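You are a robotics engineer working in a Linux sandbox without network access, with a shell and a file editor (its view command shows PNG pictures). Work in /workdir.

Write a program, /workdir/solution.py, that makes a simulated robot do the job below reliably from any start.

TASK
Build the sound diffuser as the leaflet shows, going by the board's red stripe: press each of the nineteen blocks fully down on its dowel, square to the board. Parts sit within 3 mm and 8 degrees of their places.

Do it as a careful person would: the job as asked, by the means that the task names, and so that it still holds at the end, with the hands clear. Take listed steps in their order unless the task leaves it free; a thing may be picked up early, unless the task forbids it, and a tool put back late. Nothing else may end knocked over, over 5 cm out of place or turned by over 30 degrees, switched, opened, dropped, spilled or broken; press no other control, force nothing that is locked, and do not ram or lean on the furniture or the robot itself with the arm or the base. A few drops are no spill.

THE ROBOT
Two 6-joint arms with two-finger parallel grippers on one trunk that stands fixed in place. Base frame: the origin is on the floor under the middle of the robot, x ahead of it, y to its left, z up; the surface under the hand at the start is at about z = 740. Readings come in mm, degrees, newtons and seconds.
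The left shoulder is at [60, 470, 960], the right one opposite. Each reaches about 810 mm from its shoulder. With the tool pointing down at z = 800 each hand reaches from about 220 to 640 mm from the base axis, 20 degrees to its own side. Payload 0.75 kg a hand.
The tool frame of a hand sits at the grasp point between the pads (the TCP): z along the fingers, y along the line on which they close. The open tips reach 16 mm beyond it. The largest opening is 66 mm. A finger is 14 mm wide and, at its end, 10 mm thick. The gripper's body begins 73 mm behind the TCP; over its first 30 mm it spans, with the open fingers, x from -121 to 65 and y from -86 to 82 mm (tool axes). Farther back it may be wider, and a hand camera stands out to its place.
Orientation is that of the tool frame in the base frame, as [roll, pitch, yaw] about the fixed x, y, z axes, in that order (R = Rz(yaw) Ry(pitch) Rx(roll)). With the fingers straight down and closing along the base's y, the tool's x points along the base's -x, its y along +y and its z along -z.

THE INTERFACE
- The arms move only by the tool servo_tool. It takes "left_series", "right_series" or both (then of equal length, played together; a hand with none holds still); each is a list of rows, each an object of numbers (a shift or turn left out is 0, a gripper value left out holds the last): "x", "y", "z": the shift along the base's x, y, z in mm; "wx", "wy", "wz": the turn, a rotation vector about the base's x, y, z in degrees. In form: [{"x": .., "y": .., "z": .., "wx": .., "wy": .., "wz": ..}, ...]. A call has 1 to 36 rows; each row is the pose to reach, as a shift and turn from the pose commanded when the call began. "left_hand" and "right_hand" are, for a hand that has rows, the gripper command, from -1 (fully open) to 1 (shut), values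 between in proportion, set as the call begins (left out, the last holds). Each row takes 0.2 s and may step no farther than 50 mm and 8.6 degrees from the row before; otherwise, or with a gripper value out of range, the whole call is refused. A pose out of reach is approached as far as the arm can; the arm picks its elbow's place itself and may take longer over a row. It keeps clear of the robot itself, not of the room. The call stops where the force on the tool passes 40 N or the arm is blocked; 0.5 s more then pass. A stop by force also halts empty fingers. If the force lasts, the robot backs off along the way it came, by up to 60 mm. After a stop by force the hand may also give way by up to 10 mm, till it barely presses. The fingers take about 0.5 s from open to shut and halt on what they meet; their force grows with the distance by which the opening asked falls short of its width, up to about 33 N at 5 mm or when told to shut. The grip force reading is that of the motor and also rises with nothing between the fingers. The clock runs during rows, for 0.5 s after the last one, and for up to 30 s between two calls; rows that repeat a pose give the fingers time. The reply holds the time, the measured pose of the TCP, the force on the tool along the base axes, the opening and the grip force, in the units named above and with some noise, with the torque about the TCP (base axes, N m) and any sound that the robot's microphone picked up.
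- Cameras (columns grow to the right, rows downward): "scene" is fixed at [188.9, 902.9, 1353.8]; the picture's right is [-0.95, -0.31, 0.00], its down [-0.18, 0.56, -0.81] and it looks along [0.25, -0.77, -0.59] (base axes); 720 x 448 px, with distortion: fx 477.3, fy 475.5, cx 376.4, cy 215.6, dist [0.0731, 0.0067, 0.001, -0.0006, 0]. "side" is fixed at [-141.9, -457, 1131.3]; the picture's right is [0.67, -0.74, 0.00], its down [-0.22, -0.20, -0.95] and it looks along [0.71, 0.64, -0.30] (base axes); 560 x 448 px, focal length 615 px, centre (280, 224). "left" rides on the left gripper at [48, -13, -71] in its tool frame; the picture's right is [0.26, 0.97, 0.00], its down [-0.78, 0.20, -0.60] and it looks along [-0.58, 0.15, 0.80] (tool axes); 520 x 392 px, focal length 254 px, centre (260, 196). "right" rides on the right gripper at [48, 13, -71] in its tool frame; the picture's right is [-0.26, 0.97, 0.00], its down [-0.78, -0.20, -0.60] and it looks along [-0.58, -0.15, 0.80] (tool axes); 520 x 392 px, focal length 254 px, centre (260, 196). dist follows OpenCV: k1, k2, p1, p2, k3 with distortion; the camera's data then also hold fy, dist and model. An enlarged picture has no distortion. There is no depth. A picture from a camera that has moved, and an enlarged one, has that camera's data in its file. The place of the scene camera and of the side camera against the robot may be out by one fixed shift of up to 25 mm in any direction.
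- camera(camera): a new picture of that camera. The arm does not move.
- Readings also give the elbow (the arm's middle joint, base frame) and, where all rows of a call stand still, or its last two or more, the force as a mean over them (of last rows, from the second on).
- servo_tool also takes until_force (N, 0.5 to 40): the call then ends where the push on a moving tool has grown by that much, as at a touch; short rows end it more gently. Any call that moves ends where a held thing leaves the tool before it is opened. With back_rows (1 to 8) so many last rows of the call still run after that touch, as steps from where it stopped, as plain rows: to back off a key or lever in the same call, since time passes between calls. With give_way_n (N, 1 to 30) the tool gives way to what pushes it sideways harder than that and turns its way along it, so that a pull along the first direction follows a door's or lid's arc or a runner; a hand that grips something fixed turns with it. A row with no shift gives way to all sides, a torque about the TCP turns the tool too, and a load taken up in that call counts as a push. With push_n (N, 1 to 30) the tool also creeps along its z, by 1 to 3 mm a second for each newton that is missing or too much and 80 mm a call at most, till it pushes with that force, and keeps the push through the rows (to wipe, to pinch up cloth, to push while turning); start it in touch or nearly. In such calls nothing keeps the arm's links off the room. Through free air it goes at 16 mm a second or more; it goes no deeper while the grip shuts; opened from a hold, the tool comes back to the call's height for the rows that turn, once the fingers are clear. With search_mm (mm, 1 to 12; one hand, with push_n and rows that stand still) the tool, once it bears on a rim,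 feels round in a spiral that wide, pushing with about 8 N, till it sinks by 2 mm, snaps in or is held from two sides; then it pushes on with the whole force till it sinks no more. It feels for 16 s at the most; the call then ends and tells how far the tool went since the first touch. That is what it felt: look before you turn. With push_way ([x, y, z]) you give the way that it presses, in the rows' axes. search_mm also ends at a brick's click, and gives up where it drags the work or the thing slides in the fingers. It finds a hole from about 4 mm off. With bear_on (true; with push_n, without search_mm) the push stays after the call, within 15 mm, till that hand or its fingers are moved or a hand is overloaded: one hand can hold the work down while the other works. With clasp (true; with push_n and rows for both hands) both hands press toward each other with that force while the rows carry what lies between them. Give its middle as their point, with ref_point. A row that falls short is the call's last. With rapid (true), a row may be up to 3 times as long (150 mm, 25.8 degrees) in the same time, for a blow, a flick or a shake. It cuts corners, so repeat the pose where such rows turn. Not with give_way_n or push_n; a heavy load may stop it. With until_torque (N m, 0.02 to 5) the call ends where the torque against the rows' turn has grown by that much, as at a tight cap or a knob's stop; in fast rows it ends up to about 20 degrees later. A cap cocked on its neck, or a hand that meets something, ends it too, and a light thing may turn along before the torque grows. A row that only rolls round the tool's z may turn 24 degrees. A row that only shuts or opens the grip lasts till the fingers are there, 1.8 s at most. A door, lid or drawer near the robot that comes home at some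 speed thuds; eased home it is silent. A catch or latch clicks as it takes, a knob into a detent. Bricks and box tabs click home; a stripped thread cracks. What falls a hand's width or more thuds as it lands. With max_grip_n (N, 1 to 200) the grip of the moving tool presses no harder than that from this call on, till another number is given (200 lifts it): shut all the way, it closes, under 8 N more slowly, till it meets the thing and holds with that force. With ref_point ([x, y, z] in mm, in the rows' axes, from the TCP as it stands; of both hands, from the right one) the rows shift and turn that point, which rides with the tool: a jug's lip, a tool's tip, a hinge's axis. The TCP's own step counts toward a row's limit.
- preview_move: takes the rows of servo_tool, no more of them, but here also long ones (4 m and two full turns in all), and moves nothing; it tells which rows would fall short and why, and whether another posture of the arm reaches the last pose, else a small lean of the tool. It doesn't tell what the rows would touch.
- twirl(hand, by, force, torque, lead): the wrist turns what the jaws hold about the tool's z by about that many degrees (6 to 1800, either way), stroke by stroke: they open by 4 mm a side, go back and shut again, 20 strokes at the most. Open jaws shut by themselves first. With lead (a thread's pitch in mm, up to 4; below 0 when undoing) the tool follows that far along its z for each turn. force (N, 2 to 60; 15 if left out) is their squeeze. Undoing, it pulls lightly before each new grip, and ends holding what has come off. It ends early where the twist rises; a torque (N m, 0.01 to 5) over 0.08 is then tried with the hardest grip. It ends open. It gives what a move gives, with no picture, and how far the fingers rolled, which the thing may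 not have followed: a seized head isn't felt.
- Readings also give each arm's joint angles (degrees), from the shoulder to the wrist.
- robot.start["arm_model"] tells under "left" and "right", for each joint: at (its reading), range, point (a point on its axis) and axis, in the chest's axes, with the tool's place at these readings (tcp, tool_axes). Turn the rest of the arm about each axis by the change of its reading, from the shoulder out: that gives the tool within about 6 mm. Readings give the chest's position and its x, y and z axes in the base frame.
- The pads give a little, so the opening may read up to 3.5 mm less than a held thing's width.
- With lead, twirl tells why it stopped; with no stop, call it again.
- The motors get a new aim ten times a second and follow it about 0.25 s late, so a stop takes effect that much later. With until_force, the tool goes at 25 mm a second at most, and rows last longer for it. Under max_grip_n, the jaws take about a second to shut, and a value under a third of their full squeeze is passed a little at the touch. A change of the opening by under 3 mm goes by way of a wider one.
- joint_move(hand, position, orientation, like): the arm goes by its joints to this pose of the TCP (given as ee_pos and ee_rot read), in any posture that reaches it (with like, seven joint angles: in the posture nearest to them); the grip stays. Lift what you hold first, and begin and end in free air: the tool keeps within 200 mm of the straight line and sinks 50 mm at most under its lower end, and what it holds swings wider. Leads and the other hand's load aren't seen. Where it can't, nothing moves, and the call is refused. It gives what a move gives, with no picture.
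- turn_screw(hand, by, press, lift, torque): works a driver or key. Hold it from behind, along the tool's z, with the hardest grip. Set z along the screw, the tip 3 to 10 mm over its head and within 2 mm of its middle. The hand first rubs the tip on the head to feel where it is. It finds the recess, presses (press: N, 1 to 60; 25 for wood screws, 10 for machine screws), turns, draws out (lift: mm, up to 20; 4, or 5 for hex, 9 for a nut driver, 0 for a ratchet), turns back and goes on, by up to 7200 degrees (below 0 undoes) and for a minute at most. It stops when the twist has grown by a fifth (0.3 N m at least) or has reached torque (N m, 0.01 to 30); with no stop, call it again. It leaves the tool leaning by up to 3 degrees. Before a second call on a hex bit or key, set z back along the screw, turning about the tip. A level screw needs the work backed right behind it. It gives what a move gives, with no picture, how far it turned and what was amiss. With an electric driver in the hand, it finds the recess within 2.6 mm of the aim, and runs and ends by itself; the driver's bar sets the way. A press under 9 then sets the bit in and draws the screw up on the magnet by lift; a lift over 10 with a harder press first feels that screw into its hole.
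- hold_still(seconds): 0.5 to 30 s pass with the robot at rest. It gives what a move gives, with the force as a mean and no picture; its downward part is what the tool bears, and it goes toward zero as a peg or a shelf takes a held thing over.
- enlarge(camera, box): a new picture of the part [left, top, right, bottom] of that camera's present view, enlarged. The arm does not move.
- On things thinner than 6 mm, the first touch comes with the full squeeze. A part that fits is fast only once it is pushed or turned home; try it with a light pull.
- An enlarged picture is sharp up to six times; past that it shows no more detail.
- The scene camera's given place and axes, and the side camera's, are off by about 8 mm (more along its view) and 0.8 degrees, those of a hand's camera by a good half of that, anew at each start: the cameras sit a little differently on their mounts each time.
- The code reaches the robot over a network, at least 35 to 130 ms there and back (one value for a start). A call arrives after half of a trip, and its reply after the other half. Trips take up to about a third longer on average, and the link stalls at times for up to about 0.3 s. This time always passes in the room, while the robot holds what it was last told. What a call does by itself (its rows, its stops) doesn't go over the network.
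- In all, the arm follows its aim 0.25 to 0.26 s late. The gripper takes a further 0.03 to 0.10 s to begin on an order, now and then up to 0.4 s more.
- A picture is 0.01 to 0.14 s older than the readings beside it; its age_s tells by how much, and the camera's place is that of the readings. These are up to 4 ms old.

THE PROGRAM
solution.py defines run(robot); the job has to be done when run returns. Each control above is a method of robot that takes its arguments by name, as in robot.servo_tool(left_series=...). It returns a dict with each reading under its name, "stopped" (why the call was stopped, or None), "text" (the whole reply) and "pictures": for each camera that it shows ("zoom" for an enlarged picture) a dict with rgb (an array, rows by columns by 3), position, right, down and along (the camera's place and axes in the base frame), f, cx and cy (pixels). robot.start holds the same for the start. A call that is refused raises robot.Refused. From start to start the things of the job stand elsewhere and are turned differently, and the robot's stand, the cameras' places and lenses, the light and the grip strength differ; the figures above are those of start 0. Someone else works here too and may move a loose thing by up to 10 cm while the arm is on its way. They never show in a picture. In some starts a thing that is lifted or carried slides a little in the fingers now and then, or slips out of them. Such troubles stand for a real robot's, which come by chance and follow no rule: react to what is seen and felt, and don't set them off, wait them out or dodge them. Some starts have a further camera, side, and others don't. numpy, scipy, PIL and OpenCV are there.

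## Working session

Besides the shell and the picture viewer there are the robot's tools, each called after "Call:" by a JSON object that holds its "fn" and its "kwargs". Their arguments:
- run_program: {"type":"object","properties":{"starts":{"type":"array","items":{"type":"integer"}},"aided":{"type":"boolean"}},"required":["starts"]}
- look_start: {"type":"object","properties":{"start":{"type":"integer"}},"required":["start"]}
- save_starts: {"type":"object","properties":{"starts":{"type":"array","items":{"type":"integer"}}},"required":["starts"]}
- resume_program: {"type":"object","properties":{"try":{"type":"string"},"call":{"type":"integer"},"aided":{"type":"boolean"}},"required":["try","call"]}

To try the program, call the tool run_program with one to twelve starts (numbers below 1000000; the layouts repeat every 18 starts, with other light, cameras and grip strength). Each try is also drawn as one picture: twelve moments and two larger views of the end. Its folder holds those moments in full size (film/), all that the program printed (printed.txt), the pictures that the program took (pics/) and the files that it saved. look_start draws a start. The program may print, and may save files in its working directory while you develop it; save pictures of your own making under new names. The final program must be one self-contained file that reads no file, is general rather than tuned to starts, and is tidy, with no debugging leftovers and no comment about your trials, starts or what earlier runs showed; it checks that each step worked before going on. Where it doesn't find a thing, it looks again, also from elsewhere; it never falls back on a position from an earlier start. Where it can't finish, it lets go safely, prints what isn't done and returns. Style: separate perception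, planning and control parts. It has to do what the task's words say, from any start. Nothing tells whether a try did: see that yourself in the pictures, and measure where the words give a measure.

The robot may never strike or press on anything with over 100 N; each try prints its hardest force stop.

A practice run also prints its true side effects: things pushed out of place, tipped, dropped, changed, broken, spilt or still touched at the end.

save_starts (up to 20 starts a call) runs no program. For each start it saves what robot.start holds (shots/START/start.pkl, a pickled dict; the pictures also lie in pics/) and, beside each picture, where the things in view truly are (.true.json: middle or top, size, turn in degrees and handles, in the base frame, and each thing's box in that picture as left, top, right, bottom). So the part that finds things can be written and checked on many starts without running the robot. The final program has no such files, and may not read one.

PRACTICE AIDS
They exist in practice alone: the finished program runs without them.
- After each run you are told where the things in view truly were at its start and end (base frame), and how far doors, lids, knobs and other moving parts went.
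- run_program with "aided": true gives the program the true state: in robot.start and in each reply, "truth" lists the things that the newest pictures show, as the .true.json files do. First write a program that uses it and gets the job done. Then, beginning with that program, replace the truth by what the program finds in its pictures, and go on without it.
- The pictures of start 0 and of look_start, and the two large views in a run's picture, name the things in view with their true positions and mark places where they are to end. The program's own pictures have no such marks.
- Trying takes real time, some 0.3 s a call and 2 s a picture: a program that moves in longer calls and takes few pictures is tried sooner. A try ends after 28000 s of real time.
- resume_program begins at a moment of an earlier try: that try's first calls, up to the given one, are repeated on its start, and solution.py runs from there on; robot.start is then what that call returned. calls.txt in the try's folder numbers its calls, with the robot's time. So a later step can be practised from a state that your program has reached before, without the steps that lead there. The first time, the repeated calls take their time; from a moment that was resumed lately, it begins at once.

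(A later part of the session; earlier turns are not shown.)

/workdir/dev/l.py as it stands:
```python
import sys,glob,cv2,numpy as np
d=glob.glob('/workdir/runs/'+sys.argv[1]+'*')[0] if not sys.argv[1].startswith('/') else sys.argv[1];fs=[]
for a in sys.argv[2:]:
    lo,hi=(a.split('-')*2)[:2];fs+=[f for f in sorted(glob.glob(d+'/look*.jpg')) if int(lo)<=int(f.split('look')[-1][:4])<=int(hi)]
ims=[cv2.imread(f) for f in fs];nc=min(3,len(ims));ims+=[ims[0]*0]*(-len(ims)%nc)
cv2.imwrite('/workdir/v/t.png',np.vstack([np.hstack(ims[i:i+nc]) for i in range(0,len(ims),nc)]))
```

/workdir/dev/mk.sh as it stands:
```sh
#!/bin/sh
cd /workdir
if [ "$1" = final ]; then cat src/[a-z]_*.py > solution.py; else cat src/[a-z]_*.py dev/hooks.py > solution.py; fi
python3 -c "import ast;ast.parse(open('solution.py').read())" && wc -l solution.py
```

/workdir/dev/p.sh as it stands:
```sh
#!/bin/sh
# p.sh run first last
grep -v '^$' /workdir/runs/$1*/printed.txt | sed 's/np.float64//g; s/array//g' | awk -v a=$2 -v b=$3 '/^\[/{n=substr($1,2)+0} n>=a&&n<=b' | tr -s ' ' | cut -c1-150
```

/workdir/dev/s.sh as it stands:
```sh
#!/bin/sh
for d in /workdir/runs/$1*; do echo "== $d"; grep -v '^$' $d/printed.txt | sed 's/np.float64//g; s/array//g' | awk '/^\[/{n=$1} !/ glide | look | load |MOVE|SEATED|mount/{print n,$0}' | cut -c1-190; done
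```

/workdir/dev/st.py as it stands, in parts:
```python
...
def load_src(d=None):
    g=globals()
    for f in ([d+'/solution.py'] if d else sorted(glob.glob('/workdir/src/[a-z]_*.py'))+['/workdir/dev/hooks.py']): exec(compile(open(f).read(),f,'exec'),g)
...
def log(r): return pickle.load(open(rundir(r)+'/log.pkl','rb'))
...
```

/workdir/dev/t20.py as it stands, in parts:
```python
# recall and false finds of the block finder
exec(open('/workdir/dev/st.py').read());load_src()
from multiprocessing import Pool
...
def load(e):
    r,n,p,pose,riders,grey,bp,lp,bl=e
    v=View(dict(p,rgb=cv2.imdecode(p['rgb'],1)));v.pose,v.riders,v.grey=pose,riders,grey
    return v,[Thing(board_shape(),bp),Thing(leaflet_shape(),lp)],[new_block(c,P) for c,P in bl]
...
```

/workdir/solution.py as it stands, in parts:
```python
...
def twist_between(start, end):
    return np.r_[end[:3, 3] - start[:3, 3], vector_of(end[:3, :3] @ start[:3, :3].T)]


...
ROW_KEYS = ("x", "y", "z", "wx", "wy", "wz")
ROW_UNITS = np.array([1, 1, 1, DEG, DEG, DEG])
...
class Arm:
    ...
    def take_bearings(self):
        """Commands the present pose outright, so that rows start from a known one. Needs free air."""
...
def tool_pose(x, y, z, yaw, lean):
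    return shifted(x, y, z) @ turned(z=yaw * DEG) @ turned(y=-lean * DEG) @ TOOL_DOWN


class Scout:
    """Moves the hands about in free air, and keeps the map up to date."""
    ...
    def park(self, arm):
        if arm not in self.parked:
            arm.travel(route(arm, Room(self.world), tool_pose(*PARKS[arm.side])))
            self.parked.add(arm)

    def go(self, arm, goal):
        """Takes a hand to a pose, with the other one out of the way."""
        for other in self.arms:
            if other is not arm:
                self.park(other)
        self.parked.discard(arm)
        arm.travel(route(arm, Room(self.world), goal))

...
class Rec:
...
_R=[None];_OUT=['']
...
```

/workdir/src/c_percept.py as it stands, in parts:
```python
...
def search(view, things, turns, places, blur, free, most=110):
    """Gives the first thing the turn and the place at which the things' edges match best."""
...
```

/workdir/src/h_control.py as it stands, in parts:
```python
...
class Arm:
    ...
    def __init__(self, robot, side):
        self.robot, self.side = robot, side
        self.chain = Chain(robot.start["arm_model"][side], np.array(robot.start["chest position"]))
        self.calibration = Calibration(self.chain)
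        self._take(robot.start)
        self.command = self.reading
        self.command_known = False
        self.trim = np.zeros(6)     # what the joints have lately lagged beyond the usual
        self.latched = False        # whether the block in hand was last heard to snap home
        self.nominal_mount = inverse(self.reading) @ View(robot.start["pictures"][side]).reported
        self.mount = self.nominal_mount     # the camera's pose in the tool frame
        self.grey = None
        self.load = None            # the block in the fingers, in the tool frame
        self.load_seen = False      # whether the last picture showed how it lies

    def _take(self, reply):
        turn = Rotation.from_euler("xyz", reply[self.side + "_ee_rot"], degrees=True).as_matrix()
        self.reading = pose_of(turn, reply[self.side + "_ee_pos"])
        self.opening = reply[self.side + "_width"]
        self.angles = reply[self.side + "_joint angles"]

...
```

Call:
{"fn": "run_program", "kwargs": {"starts": [103,118,1], "aided": true}}

```text
start 103: the program ran to its end; ended at 170 s after 81 calls; force stops 0; side effects: diffuser block3 is still touched; picture: runs/016_start103/film.png
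truly, at the start (base frame, mm): diffuser board middle [427.0, 214.0, 755.0], turned -90.0 degrees; short diffuser block middle [389.0, 366.0, 752.0], turned -17.0 degrees; short diffuser block middle [329.0, 6.0, 752.0], turned -83.0 degrees; short diffuser block middle [312.0, 383.0, 752.0], turned 166.0 degrees; short diffuser block middle [308.0, -51.0, 752.0], turned 99.0 degrees; short diffuser block middle [273.0, 190.0, 752.0], turned 2.0 degrees; medium diffuser block middle [298.0, 515.0, 765.0], turned -155.0 degrees; medium diffuser block middle [388.0, 445.0, 765.0], turned -97.0 degrees; medium diffuser block middle [383.0, -151.0, 765.0], turned 22.0 degrees; medium diffuser block middle [301.0, 445.0, 765.0], turned 160.0 degrees; medium diffuser block middle [285.0, 123.0, 765.0], turned -68.0 degrees; long diffuser block middle [446.0, -140.0, 777.0], turned -120.0 degrees; long diffuser block middle [518.0, 37.0, 777.0], turned -169.0 degrees; long diffuser block middle [465.0, 575.0, 777.0], turned -167.0 degrees; long diffuser block middle [448.0, 71.0, 777.0], turned -85.0 degrees; long diffuser block middle [499.0, 452.0, 777.0], turned -111.0 degrees
truly, at the end (base frame, mm): diffuser board middle [427.0, 214.0, 755.0], turned -90.0 degrees; short diffuser block middle [389.0, 366.0, 752.0], turned -17.0 degrees; short diffuser block middle [329.0, 6.0, 752.0], turned -83.0 degrees; short diffuser block middle [291.0, 356.0, 808.0], turned -33.0 degrees; short diffuser block middle [308.0, -51.0, 752.0], turned 99.0 degrees; short diffuser block middle [273.0, 190.0, 752.0], turned 2.0 degrees; medium diffuser block middle [298.0, 515.0, 765.0], turned -155.0 degrees; medium diffuser block middle [388.0, 445.0, 765.0], turned -97.0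 degrees; medium diffuser block middle [383.0, -151.0, 765.0], turned 22.0 degrees; medium diffuser block middle [301.0, 445.0, 765.0], turned 160.0 degrees; medium diffuser block middle [285.0, 123.0, 765.0], turned -68.0 degrees; long diffuser block middle [446.0, -140.0, 777.0], turned -120.0 degrees; long diffuser block middle [518.0, 37.0, 777.0], turned -169.0 degrees; long diffuser block middle [465.0, 575.0, 777.0], turned -167.0 degrees; long diffuser block middle [448.0, 71.0, 777.0], turned -85.0 degrees; long diffuser block middle [499.0, 452.0, 777.0], turned -111.0 degrees

start 118: the program ran to its end; ended at 421 s after 144 calls; force stops 0; side effects: none; picture: runs/016_start118/film.png
truly, at the start (base frame, mm): diffuser board middle [399.0, 287.0, 755.0], turned -91.0 degrees; short diffuser block middle [386.0, 443.0, 752.0], turned 114.0 degrees; short diffuser block middle [301.0, 32.0, 752.0], turned -82.0 degrees; short diffuser block middle [301.0, 427.0, 752.0], turned -91.0 degrees; short diffuser block middle [294.0, -88.0, 752.0], turned -137.0 degrees; short diffuser block middle [292.0, 143.0, 752.0], turned -65.0 degrees; medium diffuser block middle [364.0, 617.0, 765.0], turned 143.0 degrees; medium diffuser block middle [311.0, 539.0, 765.0], turned 115.0 degrees; medium diffuser block middle [375.0, -64.0, 765.0], turned -102.0 degrees; medium diffuser block middle [327.0, 480.0, 765.0], turned -94.0 degrees; medium diffuser block middle [362.0, 132.0, 765.0], turned -93.0 degrees; long diffuser block middle [457.0, -67.0, 777.0], turned -101.0 degrees; long diffuser block middle [506.0, 125.0, 777.0], turned 126.0 degrees; long diffuser block middle [442.0, 564.0, 777.0], turned 14.0 degrees; long diffuser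 block middle [368.0, 32.0, 777.0], turned -84.0 degrees; long diffuser block middle [445.0, 494.0, 777.0], turned -92.0 degrees
truly, at the end (base frame, mm): diffuser board middle [399.0, 287.0, 755.0], turned -91.0 degrees; short diffuser block middle [386.0, 443.0, 752.0], turned 114.0 degrees; short diffuser block middle [301.0, 32.0, 752.0], turned -82.0 degrees; short diffuser block middle [301.0, 427.0, 752.0], turned -91.0 degrees; short diffuser block middle [294.0, -88.0, 752.0], turned -137.0 degrees; short diffuser block middle [292.0, 143.0, 752.0], turned -65.0 degrees; medium diffuser block middle [379.0, 634.0, 765.0], turned -62.0 degrees; medium diffuser block middle [311.0, 539.0, 765.0], turned 115.0 degrees; medium diffuser block middle [375.0, -64.0, 765.0], turned -102.0 degrees; medium diffuser block middle [327.0, 480.0, 765.0], turned -94.0 degrees; medium diffuser block middle [362.0, 132.0, 765.0], turned -93.0 degrees; long diffuser block middle [457.0, -67.0, 777.0], turned -101.0 degrees; long diffuser block middle [506.0, 125.0, 777.0], turned 126.0 degrees; long diffuser block middle [507.0, 604.0, 757.0], turned 168.0 degrees; long diffuser block middle [368.0, 32.0, 777.0], turned -84.0 degrees; long diffuser block middle [445.0, 494.0, 777.0], turned -92.0 degrees

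start 1: the program ran to its end; ended at 128 s after 40 calls; force stops 0; side effects: none; picture: runs/016_start1/film.png
truly, at the start (base frame, mm): diffuser board middle [406.0, 220.0, 755.0], turned -90.0 degrees; short diffuser block middle [362.0, 379.0, 752.0], turned -76.0 degrees; short diffuser block middle [307.0, 9.0, 752.0], turned 156.0 degrees; short diffuser block middle [291.0, 362.0, 752.0], turned -97.0 degrees; short diffuser block middle [335.0, -72.0, 752.0], turned -88.0 degrees; short diffuser block middle [349.0, 81.0, 752.0], turned -81.0 degrees; medium diffuser block middle [346.0, 542.0, 765.0], turned 158.0 degrees; medium diffuser block middle [410.0, 479.0, 765.0], turned -91.0 degrees; medium diffuser block middle [306.0, -128.0, 765.0], turned -73.0 degrees; medium diffuser block middle [322.0, 445.0, 765.0], turned 15.0 degrees; medium diffuser block middle [491.0, 44.0, 765.0], turned -172.0 degrees; long diffuser block middle [391.0, -118.0, 777.0], turned -8.0 degrees; long diffuser block middle [590.0, 129.0, 777.0], turned 6.0 degrees; long diffuser block middle [478.0, 529.0, 777.0], turned 42.0 degrees; long diffuser block middle [430.0, -31.0, 777.0], turned -69.0 degrees; long diffuser block middle [536.0, 442.0, 777.0], turned -108.0 degrees
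truly, at the end (base frame, mm): diffuser board middle [406.0, 220.0, 755.0], turned -90.0 degrees; short diffuser block middle [362.0, 379.0, 752.0], turned -76.0 degrees; short diffuser block middle [307.0, 9.0, 752.0], turned 156.0 degrees; short diffuser block middle [291.0, 362.0, 752.0], turned -97.0 degrees; short diffuser block middle [335.0, -72.0, 752.0], turned -88.0 degrees; short diffuser block middle [349.0, 81.0, 752.0], turned -81.0 degrees; medium diffuser block middle [346.0, 542.0, 765.0], turned 158.0 degrees; medium diffuser block middle [410.0, 479.0, 765.0], turned -91.0 degrees; medium diffuser block middle [271.0, -37.0, 765.0], turned -83.0 degrees; medium diffuser block middle [322.0, 445.0, 765.0], turned 15.0 degrees; medium diffuser block middle [491.0, 44.0, 765.0], turned -172.0 degrees; long diffuser block middle [391.0, -118.0, 777.0], turned -8.0 degrees; long diffuser block middle [590.0, 129.0, 777.0], turned 6.0 degrees; long diffuser block middle [478.0, 529.0, 777.0], turned 42.0 degrees; long diffuser block middle [430.0, -31.0, 777.0], turned -69.0 degrees; long diffuser block middle [536.0, 442.0, 777.0], turned -108.0 degrees
```

```bash
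cd /workdir && dev/s.sh 016; dev/p.sh 016_start103 45 81 | grep -v glide | head -60
```

```text
== /workdir/runs/016_start1
[26 [26 60s] LAY white [311.   7. 753.] right 47 11 [280.  40. 757.]
[34 Trying again: the right arm stopped: out of reach
[34 [34 106s] LAY yellow [ 309. -130.  765.] right -47 12 [ 320. -190.  757.]
[34 Traceback (most recent call last):
[34   File "solution.py", line 2531, in run
[34     try: _run(robot)
[34          ~~~~^^^^^^^
[34   File "solution.py", line 2445, in run
[34     builder.build()
[34     ~~~~~~~~~~~~~^^
[34   File "solution.py", line 2560, in _build
[34     self._attempt(lambda:_lay(self,colour))
[34     ~~~~~~~~~~~~~^^^^^^^^^^^^^^^^^^^^^^^^^^
[34   File "solution.py", line 2526, in _attempt
[34     _P(open(_OUT[0]+'state%04d.pkl'%(len(_R[0].log)-1),'wb')).dump(self.scout);return _at(self,step,*a)
[34                                                                                       ~~~^^^^^^^^^^^^^^
[34   File "solution.py", line 2369, in _attempt
[34     return step()
[34   File "solution.py", line 2560, in <lambda>
[34     self._attempt(lambda:_lay(self,colour))
[34                          ~~~~^^^^^^^^^^^^^
[34   File "solution.py", line 2549, in _lay
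[34     self._make(Move(0,b,g,spot=spot),None)
[34     ~~~~~~~~~~^^^^^^^^^^^^^^^^^^^^^^^^^^^^
[34   File "solution.py", line 2410, in _make
[34     self.handler.pick(move.grip, move.block)
[34     ~~~~~~~~~~~~~~~~~^^^^^^^^^^^^^^^^^^^^^^^
[34   File "solution.py", line 2187, in pick
[34     self.scout.look(arm)
[34     ~~~~~~~~~~~~~~~^^^^^
[34   File "solution.py", line 2073, in look
[34     return self._observe(arm, view, joints)
[34            ~~~~~~~~~~~~~^^^^^^^^^^^^^^^^^^^
[34   File "solution.py", line 2478, in _observe
[34     W=self.world;P=view.pose;t=_time.process_time();ok=_obs(self,arm,view,joints);n=len(_R[0].log)-1
[34                                                        ~~~~^^^^^^^^^^^^^^^^^^^^^^
[34   File "solution.py", line 2077, in _observe
[34            ~~~~~~~~~~~~~^^^^^^^^^^^^^^^^^^^^^^^^^^^^^^^^^^^^^^^^^^
[34   File "solution.py", line 1271, in observe
[34     things = self._revise(view, things, fit, priors, anchor if not unsure else view.pose)
[34   File "solution.py", line 1306, in _revise
[34     fresh = self._discover(view, [thing for thing in self.things if thing not in weak])
[34   File "solution.py", line 1353, in _discover
[34     for block, merit in find_leaning(view, colour, others + sure, area).items()}
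[34                         ~~~~~~~~~~~~^^^^^^^^^^^^^^^^^^^^^^^^^^^^^^^^^^^
[34   File "solution.py", line 929, in find_leaning
[34     if sample(area.astype(np.float32), grid_place(place)) < 0.5 or not 400 < size < 2000 + 75 * HEIGHTS[colour]:
[34        ~~~~~~^^^^^^^^^^^^^^^^^^^^^^^^^^^^^^^^^^^^^^^^^^^^
[34   File "solution.py", line 383, in sample
[34     return values[:len(flat)].reshape(*pixels.shape[:-1], *image.shape[2:])
[34            ~~~~~~~~~~~~~~~~~~~~~~~~~~^^^^^^^^^^^^^^^^^^^^^^^^^^^^^^^^^^^^^^
[34 TypeError: reshape() takes exactly 1 argument (0 given)
[40 [40 128s] END seated 0 worst [0. 0. 0.] real 134s cpu 35s
== /workdir/runs/016_start103
[26 [26 58s] LAY white [318. 385. 753.] left 47 11 [290. 350. 757.]
[34 Trying again: the left arm stopped: out of reach
[34 Trying again: the left arm stopped: out of reach
[34 Trying again: the left arm stopped: out of reach
[34 Trying again: the left arm stopped: out of reach
[34 Trying again: the left arm stopped: out of reach
[34 Trying again: the left arm stopped: out of reach
[34 Trying again: the left arm stopped: out of reach
[34 Trying again: the left arm stopped: out of reach
[34 Trying again: the left arm stopped: out of reach
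[34 Trying again: the left arm stopped: out of reach
[34 Trying again: the left arm stopped: out of reach
[34 Trying again: the left arm stopped: out of reach
[34 Trying again: the left arm stopped: out of reach
[34 Trying again: the left arm stopped: out of reach
[34 Trying again: the left arm stopped: out of reach
[34 Trying again: the left arm stopped: out of reach
[34 Trying again: the left arm stopped: out of reach
[34 Trying again: the left arm stopped: out of reach
[34 Trying again: the left arm stopped: out of reach
[34 Trying again: the left arm stopped: out of reach
[34 Trying again: the left arm stopped: out of reach
[34 Trying again: the left arm stopped: out of reach
[34 Trying again: the left arm stopped: out of reach
[34 Trying again: the left arm stopped: out of reach
[34 Trying again: the left arm stopped: out of reach
[34 Trying again: the left arm stopped: out of reach
[34 Trying again: the left arm stopped: out of reach
[34 Trying again: the left arm stopped: out of reach
[34 Trying again: the left arm stopped: out of reach
[34 Trying again: the left arm stopped: out of reach
[34 Trying again: the left arm stopped: out of reach
[34 Trying again: the left arm stopped: out of reach
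[34 Trying again: the left arm stopped: out of reach
[34 Trying again: the left arm stopped: out of reach
[34 Trying again: the left arm stopped: out of reach
[34 Trying again: the left arm stopped: out of reach
[34 Trying again: the left arm stopped: out of reach
[34 Trying again: the left arm stopped: out of reach
[34 Trying again: the left arm stopped: out of reach
[34 Trying again: the left arm stopped: out of reach
[34 Trying again: the left arm stopped: out of reach
[34 Stopping: too many steps went wrong
[34 While leaving: the left arm stopped: out of reach
[34 While leaving: the left arm stopped: out of reach
[34 While leaving: the left arm stopped: out of reach
[34 While leaving: the left arm stopped: out of reach
[34 Not done: no white block at (column, row) (-2, -1); no white block at (column, row) (-1, 2); no white block at (column, row) (0, 1); no white block at (column, row) (1, -2); no white blo
[81 [81 170s] END seated 0 worst [0. 0. 0.] real 192s cpu 50s
== /workdir/runs/016_start118
[26 [26 60s] LAY white [292. -86. 753.] right 54 11 [300. -40. 757.]
[26 Trying again: the right arm stopped: out of reach
[28 [28 94s] LAY yellow [359. 625. 765.] left -47 12 [410. 640. 757.]
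[54 [54 171s] believed flipped
[82 [82 236s]  hole yellow [372. 642. 765.] 1 0.68 FLIP
[85 [85 265s]  hole yellow [372. 642. 765.] -1 0.78 
[96 [96 282s]  hole yellow [370. 639. 765.] -1 0.74 
[98 [98 302s]  hole yellow [370. 639. 765.] -1 0.79 
[110 [110 320s]  hole yellow [371. 640. 765.] -1 0.80 
[112 [112 338s]  hole yellow [372. 640. 765.] -1 0.79 
[123 [123 354s]  hole yellow [372. 640. 765.] -1 0.81 
[123 [123 354s] LAY blue [436. 571. 778.] left -47 24 [500. 610. 757.]
[125 [125 360s]  hole yellow [372. 640. 765.] -1 0.78 
[138 Traceback (most recent call last):
[138   File "solution.py", line 2531, in run
[138     try: _run(robot)
[138          ~~~~^^^^^^^
[138   File "solution.py", line 2445, in run
[138     builder.build()
[138     ~~~~~~~~~~~~~^^
[138   File "solution.py", line 2560, in _build
[138     self._attempt(lambda:_lay(self,colour))
[138     ~~~~~~~~~~~~~^^^^^^^^^^^^^^^^^^^^^^^^^^
[138   File "solution.py", line 2526, in _attempt
[138     _P(open(_OUT[0]+'state%04d.pkl'%(len(_R[0].log)-1),'wb')).dump(self.scout);return _at(self,step,*a)
[138                                                                                       ~~~^^^^^^^^^^^^^^
[138   File "solution.py", line 2369, in _attempt
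[138     return step()
[138   File "solution.py", line 2560, in <lambda>
[138     self._attempt(lambda:_lay(self,colour))
[138                          ~~~~^^^^^^^^^^^^^
[138   File "solution.py", line 2553, in _lay
[138     self.scout.look_at(carry(x.placed,grid_of((-10,10),(-10,10),e*(HEIGHTS[colour]/2+1)).reshape(-1,3)),170)
[138     ~~~~~~~~~~~~~~~~~~^^^^^^^^^^^^^^^^^^^^^^^^^^^^^^^^^^^^^^^^^^^^^^^^^^^^^^^^^^^^^^^^^^^^^^^^^^^^^^^^^^^^^^
[138   File "solution.py", line 2093, in look_at
[138     return self.look(arm)
[138            ~~~~~~~~~^^^^^
[138   File "solution.py", line 2073, in look
[138     return self._observe(arm, view, joints)
[138            ~~~~~~~~~~~~~^^^^^^^^^^^^^^^^^^^
[138   File "solution.py", line 2478, in _observe
[138     W=self.world;P=view.pose;t=_time.process_time();ok=_obs(self,arm,view,joints);n=len(_R[0].log)-1
[138                                                        ~~~~^^^^^^^^^^^^^^^^^^^^^^
[138   File "solution.py", line 2077, in _observe
[138            ~~~~~~~~~~~~~^^^^^^^^^^^^^^^^^^^^^^^^^^^^^^^^^^^^^^^^^^
[138   File "solution.py", line 1271, in observe
[138     things = self._revise(view, things, fit, priors, anchor if not unsure else view.pose)
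[138   File "solution.py", line 1306, in _revise
[138     fresh = self._discover(view, [thing for thing in self.things if thing not in weak])
[138   File "solution.py", line 1353, in _discover
[138     for block, merit in find_leaning(view, colour, others + sure, area).items()}
[138                         ~~~~~~~~~~~~^^^^^^^^^^^^^^^^^^^^^^^^^^^^^^^^^^^
[138   File "solution.py", line 929, in find_leaning
[138     if sample(area.astype(np.float32), grid_place(place)) < 0.5 or not 400 < size < 2000 + 75 * HEIGHTS[colour]:
[138        ~~~~~~^^^^^^^^^^^^^^^^^^^^^^^^^^^^^^^^^^^^^^^^^^^^
[138   File "solution.py", line 383, in sample
[138     return values[:len(flat)].reshape(*pixels.shape[:-1], *image.shape[2:])
[138            ~~~~~~~~~~~~~~~~~~~~~~~~~~^^^^^^^^^^^^^^^^^^^^^^^^^^^^^^^^^^^^^^
[138 TypeError: reshape() takes exactly 1 argument (0 given)
[144 [144 421s] END seated 0 worst [0. 0. 0.] real 477s cpu 99s
[81 170s] END seated 0 worst [0. 0. 0.] real 192s cpu 50s
```

```bash
cd /workdir && cat > dev/s.sh <<'EOF'
#!/bin/sh
for d in /workdir/runs/$1*; do echo "== $d"; grep -v '^$' $d/printed.txt | sed 's/np.float64//g; s/array//g' | awk '/^\[/{n=$1} !/ glide | look | load |MOVE|SEATED|mount| hole .* -1 [0-9.]* *$|^    /{if($0~/^\[/)print;else print n,$0}' | cut -c1-150 | uniq -f1 -c | sed 's/^ *1 //; s/^ *//' | tail -${2:-25}; done
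EOF
cat > /tmp/q.py <<'EOF'
exec(open('/workdir/dev/st.py').read());load_src()
import sys
for r,ns in (('016_start103',range(27,38)),('016_start118',range(26,30)),('016_start1',range(30,36))):
    L=log(r+'/' if r.endswith('t1') else r);print(r)
    for n in ns:
        name,k,q=L[n]
        s=[x for x in ('left','right') if x+'_series' in k]
        if s:
            s=s[0];t=q['text'];i=t.find('reach')
            print(n,len(k[s+'_series']),np.array(q[s+'_ee_pos']),np.array(q[s+'_joint angles']),q['stopped'],t[max(0,i-150):i+200].replace('\n',' ') if i>0 else '')
print(L[0][2]['arm_model']['left']['range'])
EOF
python3 /tmp/q.py
```

```text
016_start103
27 1 [299.1 450.6 997.3] [  4.7 -21.1   0.  123.5   0.   77.9   4.6] None 
28 14 [ 303.1 -395.1 1016.7] [ 15.4 -21.    0.  119.7   2.3  78.7  15.6] None 
29 36 [307.4 385.7 981.4] [ 45.4  -0.7   0.  119.1 -36.   93.1 132.8] None 
30 12 [308.8 388.  803.6] [ 45.5  25.6   0.  127.3 -41.   66.5 155.5] None 
32 4 [310.4 386.1 789.8] [ 45.7  28.7   0.  126.3 -41.6  65.4 157.6] None 
33 2 [309.5 388.  789.4] [ 45.5  28.7   0.  126.7 -41.7  65.2 157.7] None 
34 6 [310.6 387.3 765.7] [ 45.6  33.2   0.  125.8 -43.2  62.3 160.8] None 
35 1 [311.4 386.4 764.2] [ 45.6  33.7   0.  125.3 -43.2  62.6 161. ] None 
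36 36 [294.5 365.9 813.4] [ 56.2  15.8   0.  142.1 -58.   53.9  21.8] None 
37 18 [288.  362.  813.6] [ 58.   14.    0.  144.7 -60.5  51.6  -2.4] None idth: 33.2 left_finger_force: 25.4 left_joint angles: [58.0, 14.0, 0.0, 144.7, -60.5, 51.6, -2.4] left_elbow: [130.3, 358.2, 1236.4] left hand out of reach, approached as far as the arm can: row 7 (row 7: the arm would meet the robot's body; short by 2.0 mm and 6.0 degrees) right_ee_pos: [302.2, -395.4, 1014.2] right_ee_rot: [177.1, 1.7, 179.2] rig
016_start118
27 1 [ 299.2 -200.5 1021. ] [48.4  0.5  0.  97.   0.1 82.4 48.1] None 
28 35 [293.2 -71.1 809.2] [ 77.9  53.3   0.   71.8 -46.3  91.2 136.3] None : 44.5 right_finger_force: 0.1 right_joint angles: [77.9, 53.3, 0.0, 71.8, -46.3, 91.2, 136.3] right_elbow: [119.7, -201.6, 1092.3] right hand out of reach, approached as far as the arm can: row 34 (row 34: the arm would meet the robot's body; short by 4.0 mm and 0.0 degrees) right joints allow a turn about the tool's z of: [0.0, -80.0] chest posit
29 1 [299.  451.3 996.9] [  4.6 -20.8   0.  123.3  -0.2  78.2   4.5] None Traceback (most recent call last):
  File "/tmp/q.py", line 4, in <module>
    L=log(r+'/' if r.endswith('t1') else r);print(r)
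  File "<string>", line 10, in log
FileNotFoundError: [Errno 2] No such file or directory: '/workdir/runs/016_start1/film/log.pkl'
```

View /workdir/runs/016_start103/film.png

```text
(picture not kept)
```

```bash
cd /workdir && sed -i "s|def rundir(r): .*|def rundir(r): return sorted(glob.glob('/workdir/runs/'+r+'*'))[0]|" dev/st.py && cat > /tmp/q.py <<'EOF'
exec(open('/workdir/dev/st.py').read());load_src()
import sys
for r,ns in (('016_start103',range(38,42)),('016_start1',range(33,38))):
    L=log(r);print(r)
    for n in ns:
        name,k,q=L[n]
        s=[x for x in ('left','right') if x+'_series' in k]
        if s:
            s=s[0];t=q['text'];i=t.find('can: row')
            print(n,len(k[s+'_series']),np.array(q[s+'_ee_pos']),np.array(q[s+'_joint angles']),q['stopped'],t[i:i+150].replace('\n',' ') if i>0 else '')
print(L[0][2]['arm_model']['left']['range'])
EOF
python3 /tmp/q.py; grep -l "preview_move" old/* dev/* 2>/dev/null
```

```text
016_start103
38 10 [289.4 362.3 814.6] [ 57.7  13.6   0.  144.9 -60.9  51.4  -2.9] None can: row 1 (row 1: the arm would meet the robot's body; short by 3.0 mm and 1.0 degrees) right_ee_pos: [302.2, -395.4, 1014.2] right_ee_rot: [177.1, 1
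39 10 [289.5 362.2 814.7] [ 57.7  13.6   0.  144.9 -61.1  51.4  -2.7] None can: row 1 (row 1: the arm would meet the robot's body; short by 4.0 mm and 1.0 degrees) right_ee_pos: [302.2, -395.4, 1014.2] right_ee_rot: [177.1, 1
40 10 [289.4 362.4 814.7] [ 57.7  13.6   0.  145.  -61.1  51.3  -2.6] None can: row 1 (row 1: the arm would meet the robot's body; short by 5.0 mm and 1.0 degrees) right_ee_pos: [302.2, -395.4, 1014.2] right_ee_rot: [177.1, 1
41 10 [289.3 362.5 814.7] [ 57.8  13.5   0.  145.  -61.1  51.3  -2.5] None can: row 1 (row 1: the arm would meet the robot's body; short by 4.0 mm and 1.0 degrees) right_ee_pos: [302.0, -395.5, 1014.3] right_ee_rot: [177.1, 1
016_start1
33 2 [302.6  11.8 789. ] [ 78.8  57.5   0.   61.7 -47.6  77.7 119.4] None 
34 6 [302.6  12.9 766.2] [ 78.8  60.3   0.   60.8 -47.9  76.2 120.7] None can: row 6 (row 6: the arm would meet the robot's body; short by 3.0 mm and 0.0 degrees) right joints allow a turn about the tool's z of: [0.0, -60.0]
35 36 [309.9 -98.4 842.3] [ 68.8  49.7   0.   65.2 -30.   99.8 -15.8] None 
36 11 [ 306.  -113.7  828.7] [ 67.5  51.2   0.   65.9 -27.6 101.6 -34.2] None 
[[-175.0, 175.0], [-104.0, 70.0], [0.0, 0.0], [2.0, 178.0], [-175.0, 175.0], [-105.0, 126.0], [-175.0, 175.0]]
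```

```bash
cd /workdir && cat > dev/x_probe.py <<'EOF'


def run(robot):
    import json
    _R[0]=Rec(robot)
    S=Scout(robot)
    for a in S.arms: a.take_bearings()
    S.park(S.arms[1]); S.go(S.arms[0],tool_pose(330,200,950,0,0))
    a=S.arms[0]
    def prev(poses):
        rows=[dict(zip(ROW_KEYS,map(float,twist_between(a.command,p)/ROW_UNITS))) for p in poses]
        try: return robot.preview_move(left_series=rows)
        except robot.Refused as e: return {'text':'REFUSED '+str(e)}
    r=prev([tool_pose(x,150,780,0,0) for x in range(330,90,-20)]);print(list(r));print(r['text'])
    out=[]
    def line(tag,poses):
        t=prev(poses)['text'];out.append((tag,[p.tolist() for p in poses],t))
    for y in (0,150,300,700):
        for z in (745,770,790,810,830,860,900,950):
            line(('in',y,z),[tool_pose(360,y,950,0,0)]+[tool_pose(x,y,z,0,0) for x in range(360,10,-10)])
    for y in (0,150,250,700,760):
        for x in (60,120,160):
            line(('down',x,y),[tool_pose(330,y,1000,0,0)]+[tool_pose(x,y,z,0,0) for z in range(1000,650,-10)])
    json.dump(out,open('probe.json','w'))
EOF
dev/mk.sh && cat dev/x_probe.py >> solution.py
```

```text
2538 solution.py
```

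Call:
{"fn": "run_program", "kwargs": {"starts": [1], "aided": true}}

```text
start 1: the program ran to its end; ended at 16 s after 52 calls; force stops 0; side effects: none; picture: runs/017_start1/film.png
truly, at the start (base frame, mm): diffuser board middle [406.0, 220.0, 755.0], turned -90.0 degrees; short diffuser block middle [362.0, 379.0, 752.0], turned -76.0 degrees; short diffuser block middle [307.0, 9.0, 752.0], turned 156.0 degrees; short diffuser block middle [291.0, 362.0, 752.0], turned -97.0 degrees; short diffuser block middle [335.0, -72.0, 752.0], turned -88.0 degrees; short diffuser block middle [349.0, 81.0, 752.0], turned -81.0 degrees; medium diffuser block middle [346.0, 542.0, 765.0], turned 158.0 degrees; medium diffuser block middle [410.0, 479.0, 765.0], turned -91.0 degrees; medium diffuser block middle [306.0, -128.0, 765.0], turned -73.0 degrees; medium diffuser block middle [322.0, 445.0, 765.0], turned 15.0 degrees; medium diffuser block middle [491.0, 44.0, 765.0], turned -172.0 degrees; long diffuser block middle [391.0, -118.0, 777.0], turned -8.0 degrees; long diffuser block middle [590.0, 129.0, 777.0], turned 6.0 degrees; long diffuser block middle [478.0, 529.0, 777.0], turned 42.0 degrees; long diffuser block middle [430.0, -31.0, 777.0], turned -69.0 degrees; long diffuser block middle [536.0, 442.0, 777.0], turned -108.0 degrees
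truly, at the end (base frame, mm): diffuser board middle [406.0, 220.0, 755.0], turned -90.0 degrees; short diffuser block middle [362.0, 379.0, 752.0], turned -76.0 degrees; short diffuser block middle [307.0, 9.0, 752.0], turned 156.0 degrees; short diffuser block middle [291.0, 362.0, 752.0], turned -97.0 degrees; short diffuser block middle [335.0, -72.0, 752.0], turned -88.0 degrees; short diffuser block middle [349.0, 81.0, 752.0], turned -81.0 degrees; medium diffuser block middle [346.0, 542.0, 765.0], turned 158.0 degrees; medium diffuser block middle [410.0, 479.0, 765.0], turned -91.0 degrees; medium diffuser block middle [306.0, -128.0, 765.0], turned -73.0 degrees; medium diffuser block middle [322.0, 445.0, 765.0], turned 15.0 degrees; medium diffuser block middle [491.0, 44.0, 765.0], turned -172.0 degrees; long diffuser block middle [391.0, -118.0, 777.0], turned -8.0 degrees; long diffuser block middle [590.0, 129.0, 777.0], turned 6.0 degrees; long diffuser block middle [478.0, 529.0, 777.0], turned 42.0 degrees; long diffuser block middle [430.0, -31.0, 777.0], turned -69.0 degrees; long diffuser block middle [536.0, 442.0, 777.0], turned -108.0 degrees
['stopped', 'text', 'left hand would fall short', 'truth', 'pictures']
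left hand would fall short: row 8, 9, 10, 11, 12 (row 8: the arm would meet the robot's body; short by 14.0 mm and 0.0 degrees; no clear posture reaches the last pose from here)
```

```bash
cd /workdir && cat > /tmp/q.py <<'EOF'
import json,re,numpy as np
for tag,P,t in json.load(open('runs/017_start1/probe.json')):
    m=re.search(r'\(row (\d+): (.*?); short by ([\d.]+) mm and ([\d.]+)',t)
    print(tag,(np.array(P[int(m[1])-1])[:3,3],m[2][-12:],m[3],m[4]) if m else t[:80])
EOF
python3 /tmp/q.py | sed 's/array//; s/  */ /g'
```

```text
['in', 0, 745] (([230., 0., 745.]), "robot's body", '13.0', '0.0')
['in', 0, 770] (([200., 0., 770.]), "robot's body", '5.0', '0.0')
['in', 0, 790] (([200., 0., 790.]), "robot's body", '4.0', '0.0')
['in', 0, 810] (([180., 0., 810.]), "robot's body", '12.0', '0.0')
['in', 0, 830] (([180., 0., 830.]), "robot's body", '5.0', '0.0')
['in', 0, 860] every row is in reach
['in', 0, 900] every row is in reach
['in', 0, 950] every row is in reach
['in', 150, 745] (([240., 150., 745.]), "robot's body", '4.0', '0.0')
['in', 150, 770] (([200., 150., 770.]), "robot's body", '4.0', '0.0')
['in', 150, 790] (([200., 150., 790.]), "robot's body", '4.0', '0.0')
['in', 150, 810] (([180., 150., 810.]), "robot's body", '13.0', '0.0')
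['in', 150, 830] (([180., 150., 830.]), "robot's body", '7.0', '0.0')
['in', 150, 860] every row is in reach
['in', 150, 900] every row is in reach
['in', 150, 950] every row is in reach
['in', 300, 745] (([240., 300., 745.]), "robot's body", '4.0', '0.0')
['in', 300, 770] (([200., 300., 770.]), "robot's body", '5.0', '0.0')
['in', 300, 790] (([200., 300., 790.]), "robot's body", '4.0', '0.0')
['in', 300, 810] (([180., 300., 810.]), "robot's body", '13.0', '0.0')
['in', 300, 830] (([180., 300., 830.]), "robot's body", '6.0', '0.0')
['in', 300, 860] every row is in reach
['in', 300, 900] every row is in reach
['in', 300, 950] every row is in reach
['in', 700, 745] every row is in reach
['in', 700, 770] every row is in reach
['in', 700, 790] every row is in reach
['in', 700, 810] every row is in reach
['in', 700, 830] every row is in reach
['in', 700, 860] every row is in reach
['in', 700, 900] every row is in reach
['in', 700, 950] every row is in reach
['down', 60, 0] (([ 60., 0., 840.]), "robot's body", '13.0', '0.0')
['down', 120, 0] (([120., 0., 840.]), "robot's body", '12.0', '0.0')
['down', 160, 0] (([160., 0., 840.]), "robot's body", '12.0', '0.0')
['down', 60, 150] (([ 60., 150., 840.]), "robot's body", '12.0', '0.0')
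['down', 120, 150] (([120., 150., 840.]), "robot's body", '13.0', '0.0')
['down', 160, 150] (([160., 150., 840.]), "robot's body", '13.0', '0.0')
['down', 60, 250] (([ 60., 250., 840.]), "robot's body", '12.0', '0.0')
['down', 120, 250] (([120., 250., 840.]), "robot's body", '13.0', '0.0')
['down', 160, 250] (([160., 250., 840.]), "robot's body", '13.0', '0.0')
['down', 60, 700] every row is in reach
['down', 120, 700] every row is in reach
['down', 160, 700] every row is in reach
['down', 60, 760] every row is in reach
['down', 120, 760] every row is in reach
['down', 160, 760] every row is in reach
```

```bash
cd /workdir && dev/p.sh 016_start118 40 144 | grep -v glide | cut -c1-130; python3 dev/l.py 016_start118 46-56 82
```

```text
[41 131s] load [ 2.64 -0.05 4.96 0.53 11.19 0.09] 0.76
[41 131s] look l 1 [ 0.01 0.59 -0.5 -0.01 -0.05 0.08] 128 0.77 [0, 0, 0, 0] LOST 1.5s
[48 144s] look l 1 [-2.2 -2.79 -0.02 0.01 0.05 0.02] 512 0.82 [0, 0, 0, 0] 0.6s
[52 162s] look l 1 [ 1.18 1.94 -1.05 0.13 0.06 0.05] 372 0.89 [0, 0, 0, 0] 0.5s
[54 171s] look l 1 [-0.28 -0.91 -0.35 -0.03 -0.02 -0.1 ] 277 0.84 [0, 0, 0, 0] 0.4s
[54 171s] believed flipped
[54 171s] MOVE white ((10.8), ([413., 643., 757.]), 'left', -110, 25.0, None, ([370., 640.])) 0.3s
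[56 175s] look l 1 [ 0.58 -0.04 0.18 -0.03 -0.01 -0.01] 92 0.97 [0, 0, 0, 0] 0.4s
[61 186s] load [ 1.15 0.09 -1.45 0.61 4.52 -0.04] 0.84
[61 186s] look l 1 [-1.36 0.46 -0.2 -0.08 -0.05 0. ] 69 0.92 [0, 0, 0, 0] 0.4s
[67 197s] look l 1 [-0.58 0.17 -0.27 -0.03 -0.12 0.04] 172 0.94 [0, 0, 0, 0] 0.4s
[67 197s] MOVE white ((10.9), ([371., 640., 757.]), 'left', 54, 12, None, ([370., 640.])) 0.1s
[70 207s] look l 1 [ 1.01 -1.42 -0.12 0.04 0.19 0.11] 180 0.88 [0, 0, 0, 0] 0.4s
[76 227s] load [ 0.68 0.24 -0.09 0.09 -0.19 -0.28] 0.91
[76 227s] look l 1 [ 0.55 0.14 1.3 -0.01 0.17 -0.19] 231 0.87 [0, 0, 0, 0] 0.4s
[82 236s] hole yellow [372. 642. 765.] 1 0.68 FLIP
[82 236s] look l 1 [ 0.25 -0.13 -0.25 0.03 -0.04 -0.02] 563 0.82 [0, 0, 0, 0] 0.5s
[82 236s] MOVE white ((1.4), ([372., 642., 765.]), 'left', 180, (38.0), None, ([370., 640.])) 17.2s
[85 265s] hole yellow [372. 642. 765.] -1 0.78 
[85 265s] look l 1 [-0.49 0.29 -0.53 0.09 -0.06 0.01] 131 0.94 [0, 0, 0, 0] 0.2s
[90 273s] load [ 0.09 0.09 -0.94 -0.01 -0.37 -0.2 ] 0.89
[90 273s] look l 1 [ 0.14 0.2 -0.32 -0.03 0.07 0.08] 60 0.95 [0, 0, 0, 0] 0.3s
[96 282s] hole yellow [370. 639. 765.] -1 0.74 
[96 282s] look l 1 [-0.1 -0.11 -0.13 -0.01 -0.04 -0.02] 132 0.98 [0, 0, 0, 0] 0.3s
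[96 282s] MOVE white ((0.4), ([370., 639., 765.]), 'left', 158, (24.0), None, ([370., 640.])) 17.0s
[98 302s] hole yellow [370. 639. 765.] -1 0.79 
[98 302s] look l 1 [ 0.17 0.06 0.27 -0.04 -0.01 -0. ] 76 0.95 [0, 0, 0, 0] 0.2s
[104 310s] load [ 0.55 0.69 0.02 -0.65 0.03 -0.57] 0.95
[104 310s] look l 1 [ 0.02 -0.02 0.05 -0.01 0.02 -0.01] 37 0.94 [0, 0, 0, 0] 0.2s
[110 320s] hole yellow [371. 640. 765.] -1 0.80 
[110 320s] look l 1 [ 0.08 0.23 -0.13 -0.02 0.03 0.02] 84 0.97 [0, 0, 0, 0] 0.3s
[110 320s] MOVE white ((0.4), ([371., 640., 765.]), 'left', 158, (24.0), None, ([370., 640.])) 16.3s
[112 338s] hole yellow [372. 640. 765.] -1 0.79 
[112 338s] look l 1 [-0.24 -0.08 0.08 0. 0.02 -0.02] 78 0.96 [0, 0, 0, 0] 0.3s
[117 345s] load [ 0.53 0.81 0.05 -0.63 -0.57 -0.07] 0.98
[117 345s] look l 1 [ 0.19 0.13 0.01 0.02 -0.01 0.03] 44 0.93 [0, 0, 0, 0] 0.2s
[123 354s] hole yellow [372. 640. 765.] -1 0.81 
[123 354s] look l 1 [-0.15 0.24 -0.02 -0.01 0.04 -0.01] 86 0.95 [0, 0, 0, 0] 0.3s
[123 354s] LAY blue [436. 571. 778.] left -47 24 [500. 610. 757.]
[125 360s] hole yellow [372. 640. 765.] -1 0.78 
[125 360s] look l 1 [ 0.56 -0.81 0.99 0.1 -0.04 0.16] 714 0.96 [0, 0, 0, 0] 0.5s
[131 379s] load [ 2.77 -0.12 0.88 0.97 3.19 0.18] 0.94
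[131 379s] look l 1 [ 0.86 0.76 -0.67 -0.21 0. -0.07] 225 0.80 [0, 0, 0, 0] 0.4s
[138 390s] look l 1 [-0.12 -0.2 0.05 0.06 0.01 0.01] 500 0.87 [0, 1, 0, 0] 0.6s
Traceback (most recent call last):
 File "solution.py", line 2531, in run
 try: _run(robot)
 ~~~~^^^^^^^
 File "solution.py", line 2445, in run
 builder.build()
 ~~~~~~~~~~~~~^^
 File "solution.py", line 2560, in _build
 self._attempt(lambda:_lay(self,colour))
 ~~~~~~~~~~~~~^^^^^^^^^^^^^^^^^^^^^^^^^^
 File "solution.py", line 2526, in _attempt
 _P(open(_OUT[0]+'state%04d.pkl'%(len(_R[0].log)-1),'wb')).dump(self.scout);return _at(self,step,*a)
 ~~~^^^^^^^^^^^^^^
 File "solution.py", line 2369, in _attempt
 return step()
 File "solution.py", line 2560, in <lambda>
 self._attempt(lambda:_lay(self,colour))
 ~~~~^^^^^^^^^^^^^
 File "solution.py", line 2553, in _lay
 self.scout.look_at(carry(x.placed,grid_of((-10,10),(-10,10),e*(HEIGHTS[colour]/2+1)).reshape(-1,3)),170)
 ~~~~~~~~~~~~~~~~~~^^^^^^^^^^^^^^^^^^^^^^^^^^^^^^^^^^^^^^^^^^^^^^^^^^^^^^^^^^^^^^^^^^^^^^^^^^^^^^^^^^^^^^
 File "solution.py", line 2093, in look_at
 return self.look(arm)
 ~~~~~~~~~^^^^^
 File "solution.py", line 2073, in look
 return self._observe(arm, view, joints)
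 ~~~~~~~~~~~~~^^^^^^^^^^^^^^^^^^^
 File "solution.py", line 2478, in _observe
 W=self.world;P=view.pose;t=_time.process_time();ok=_obs(self,arm,view,joints);n=len(_R[0].log)-1
 ~~~~^^^^^^^^^^^^^^^^^^^^^^
 File "solution.py", line 2077, in _observe
 if not world.observe(view, arm.calibration, joints, arm.mount):
 ~~~~~~~~~~~~~^^^^^^^^^^^^^^^^^^^^^^^^^^^^^^^^^^^^^^^^^^
 File "solution.py", line 1271, in observe
 things = self._revise(view, things, fit, priors, anchor if not unsure else view.pose)
 File "solution.py", line 1306, in _revise
 fresh = self._discover(view, [thing for thing in self.things if thing not in weak])
 File "solution.py", line 1353, in _discover
 for block, merit in find_leaning(view, colour, others + sure, area).items()}
 ~~~~~~~~~~~~^^^^^^^^^^^^^^^^^^^^^^^^^^^^^^^^^^^
 File "solution.py", line 929, in find_leaning
 if sample(area.astype(np.float32), grid_place(place)) < 0.5 or not 400 < size < 2000 + 75 * HEIGHTS[colour]:
 ~~~~~~^^^^^^^^^^^^^^^^^^^^^^^^^^^^^^^^^^^^^^^^^^^^
 File "solution.py", line 383, in sample
 return values[:len(flat)].reshape(*pixels.shape[:-1], *image.shape[2:])
 ~~~~~~~~~~~~~~~~~~~~~~~~~~^^^^^^^^^^^^^^^^^^^^^^^^^^^^^^^^^^^^^^
TypeError: reshape() takes exactly 1 argument (0 given)
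[144 421s] END seated 0 worst [0. 0. 0.] real 477s cpu 99s
```

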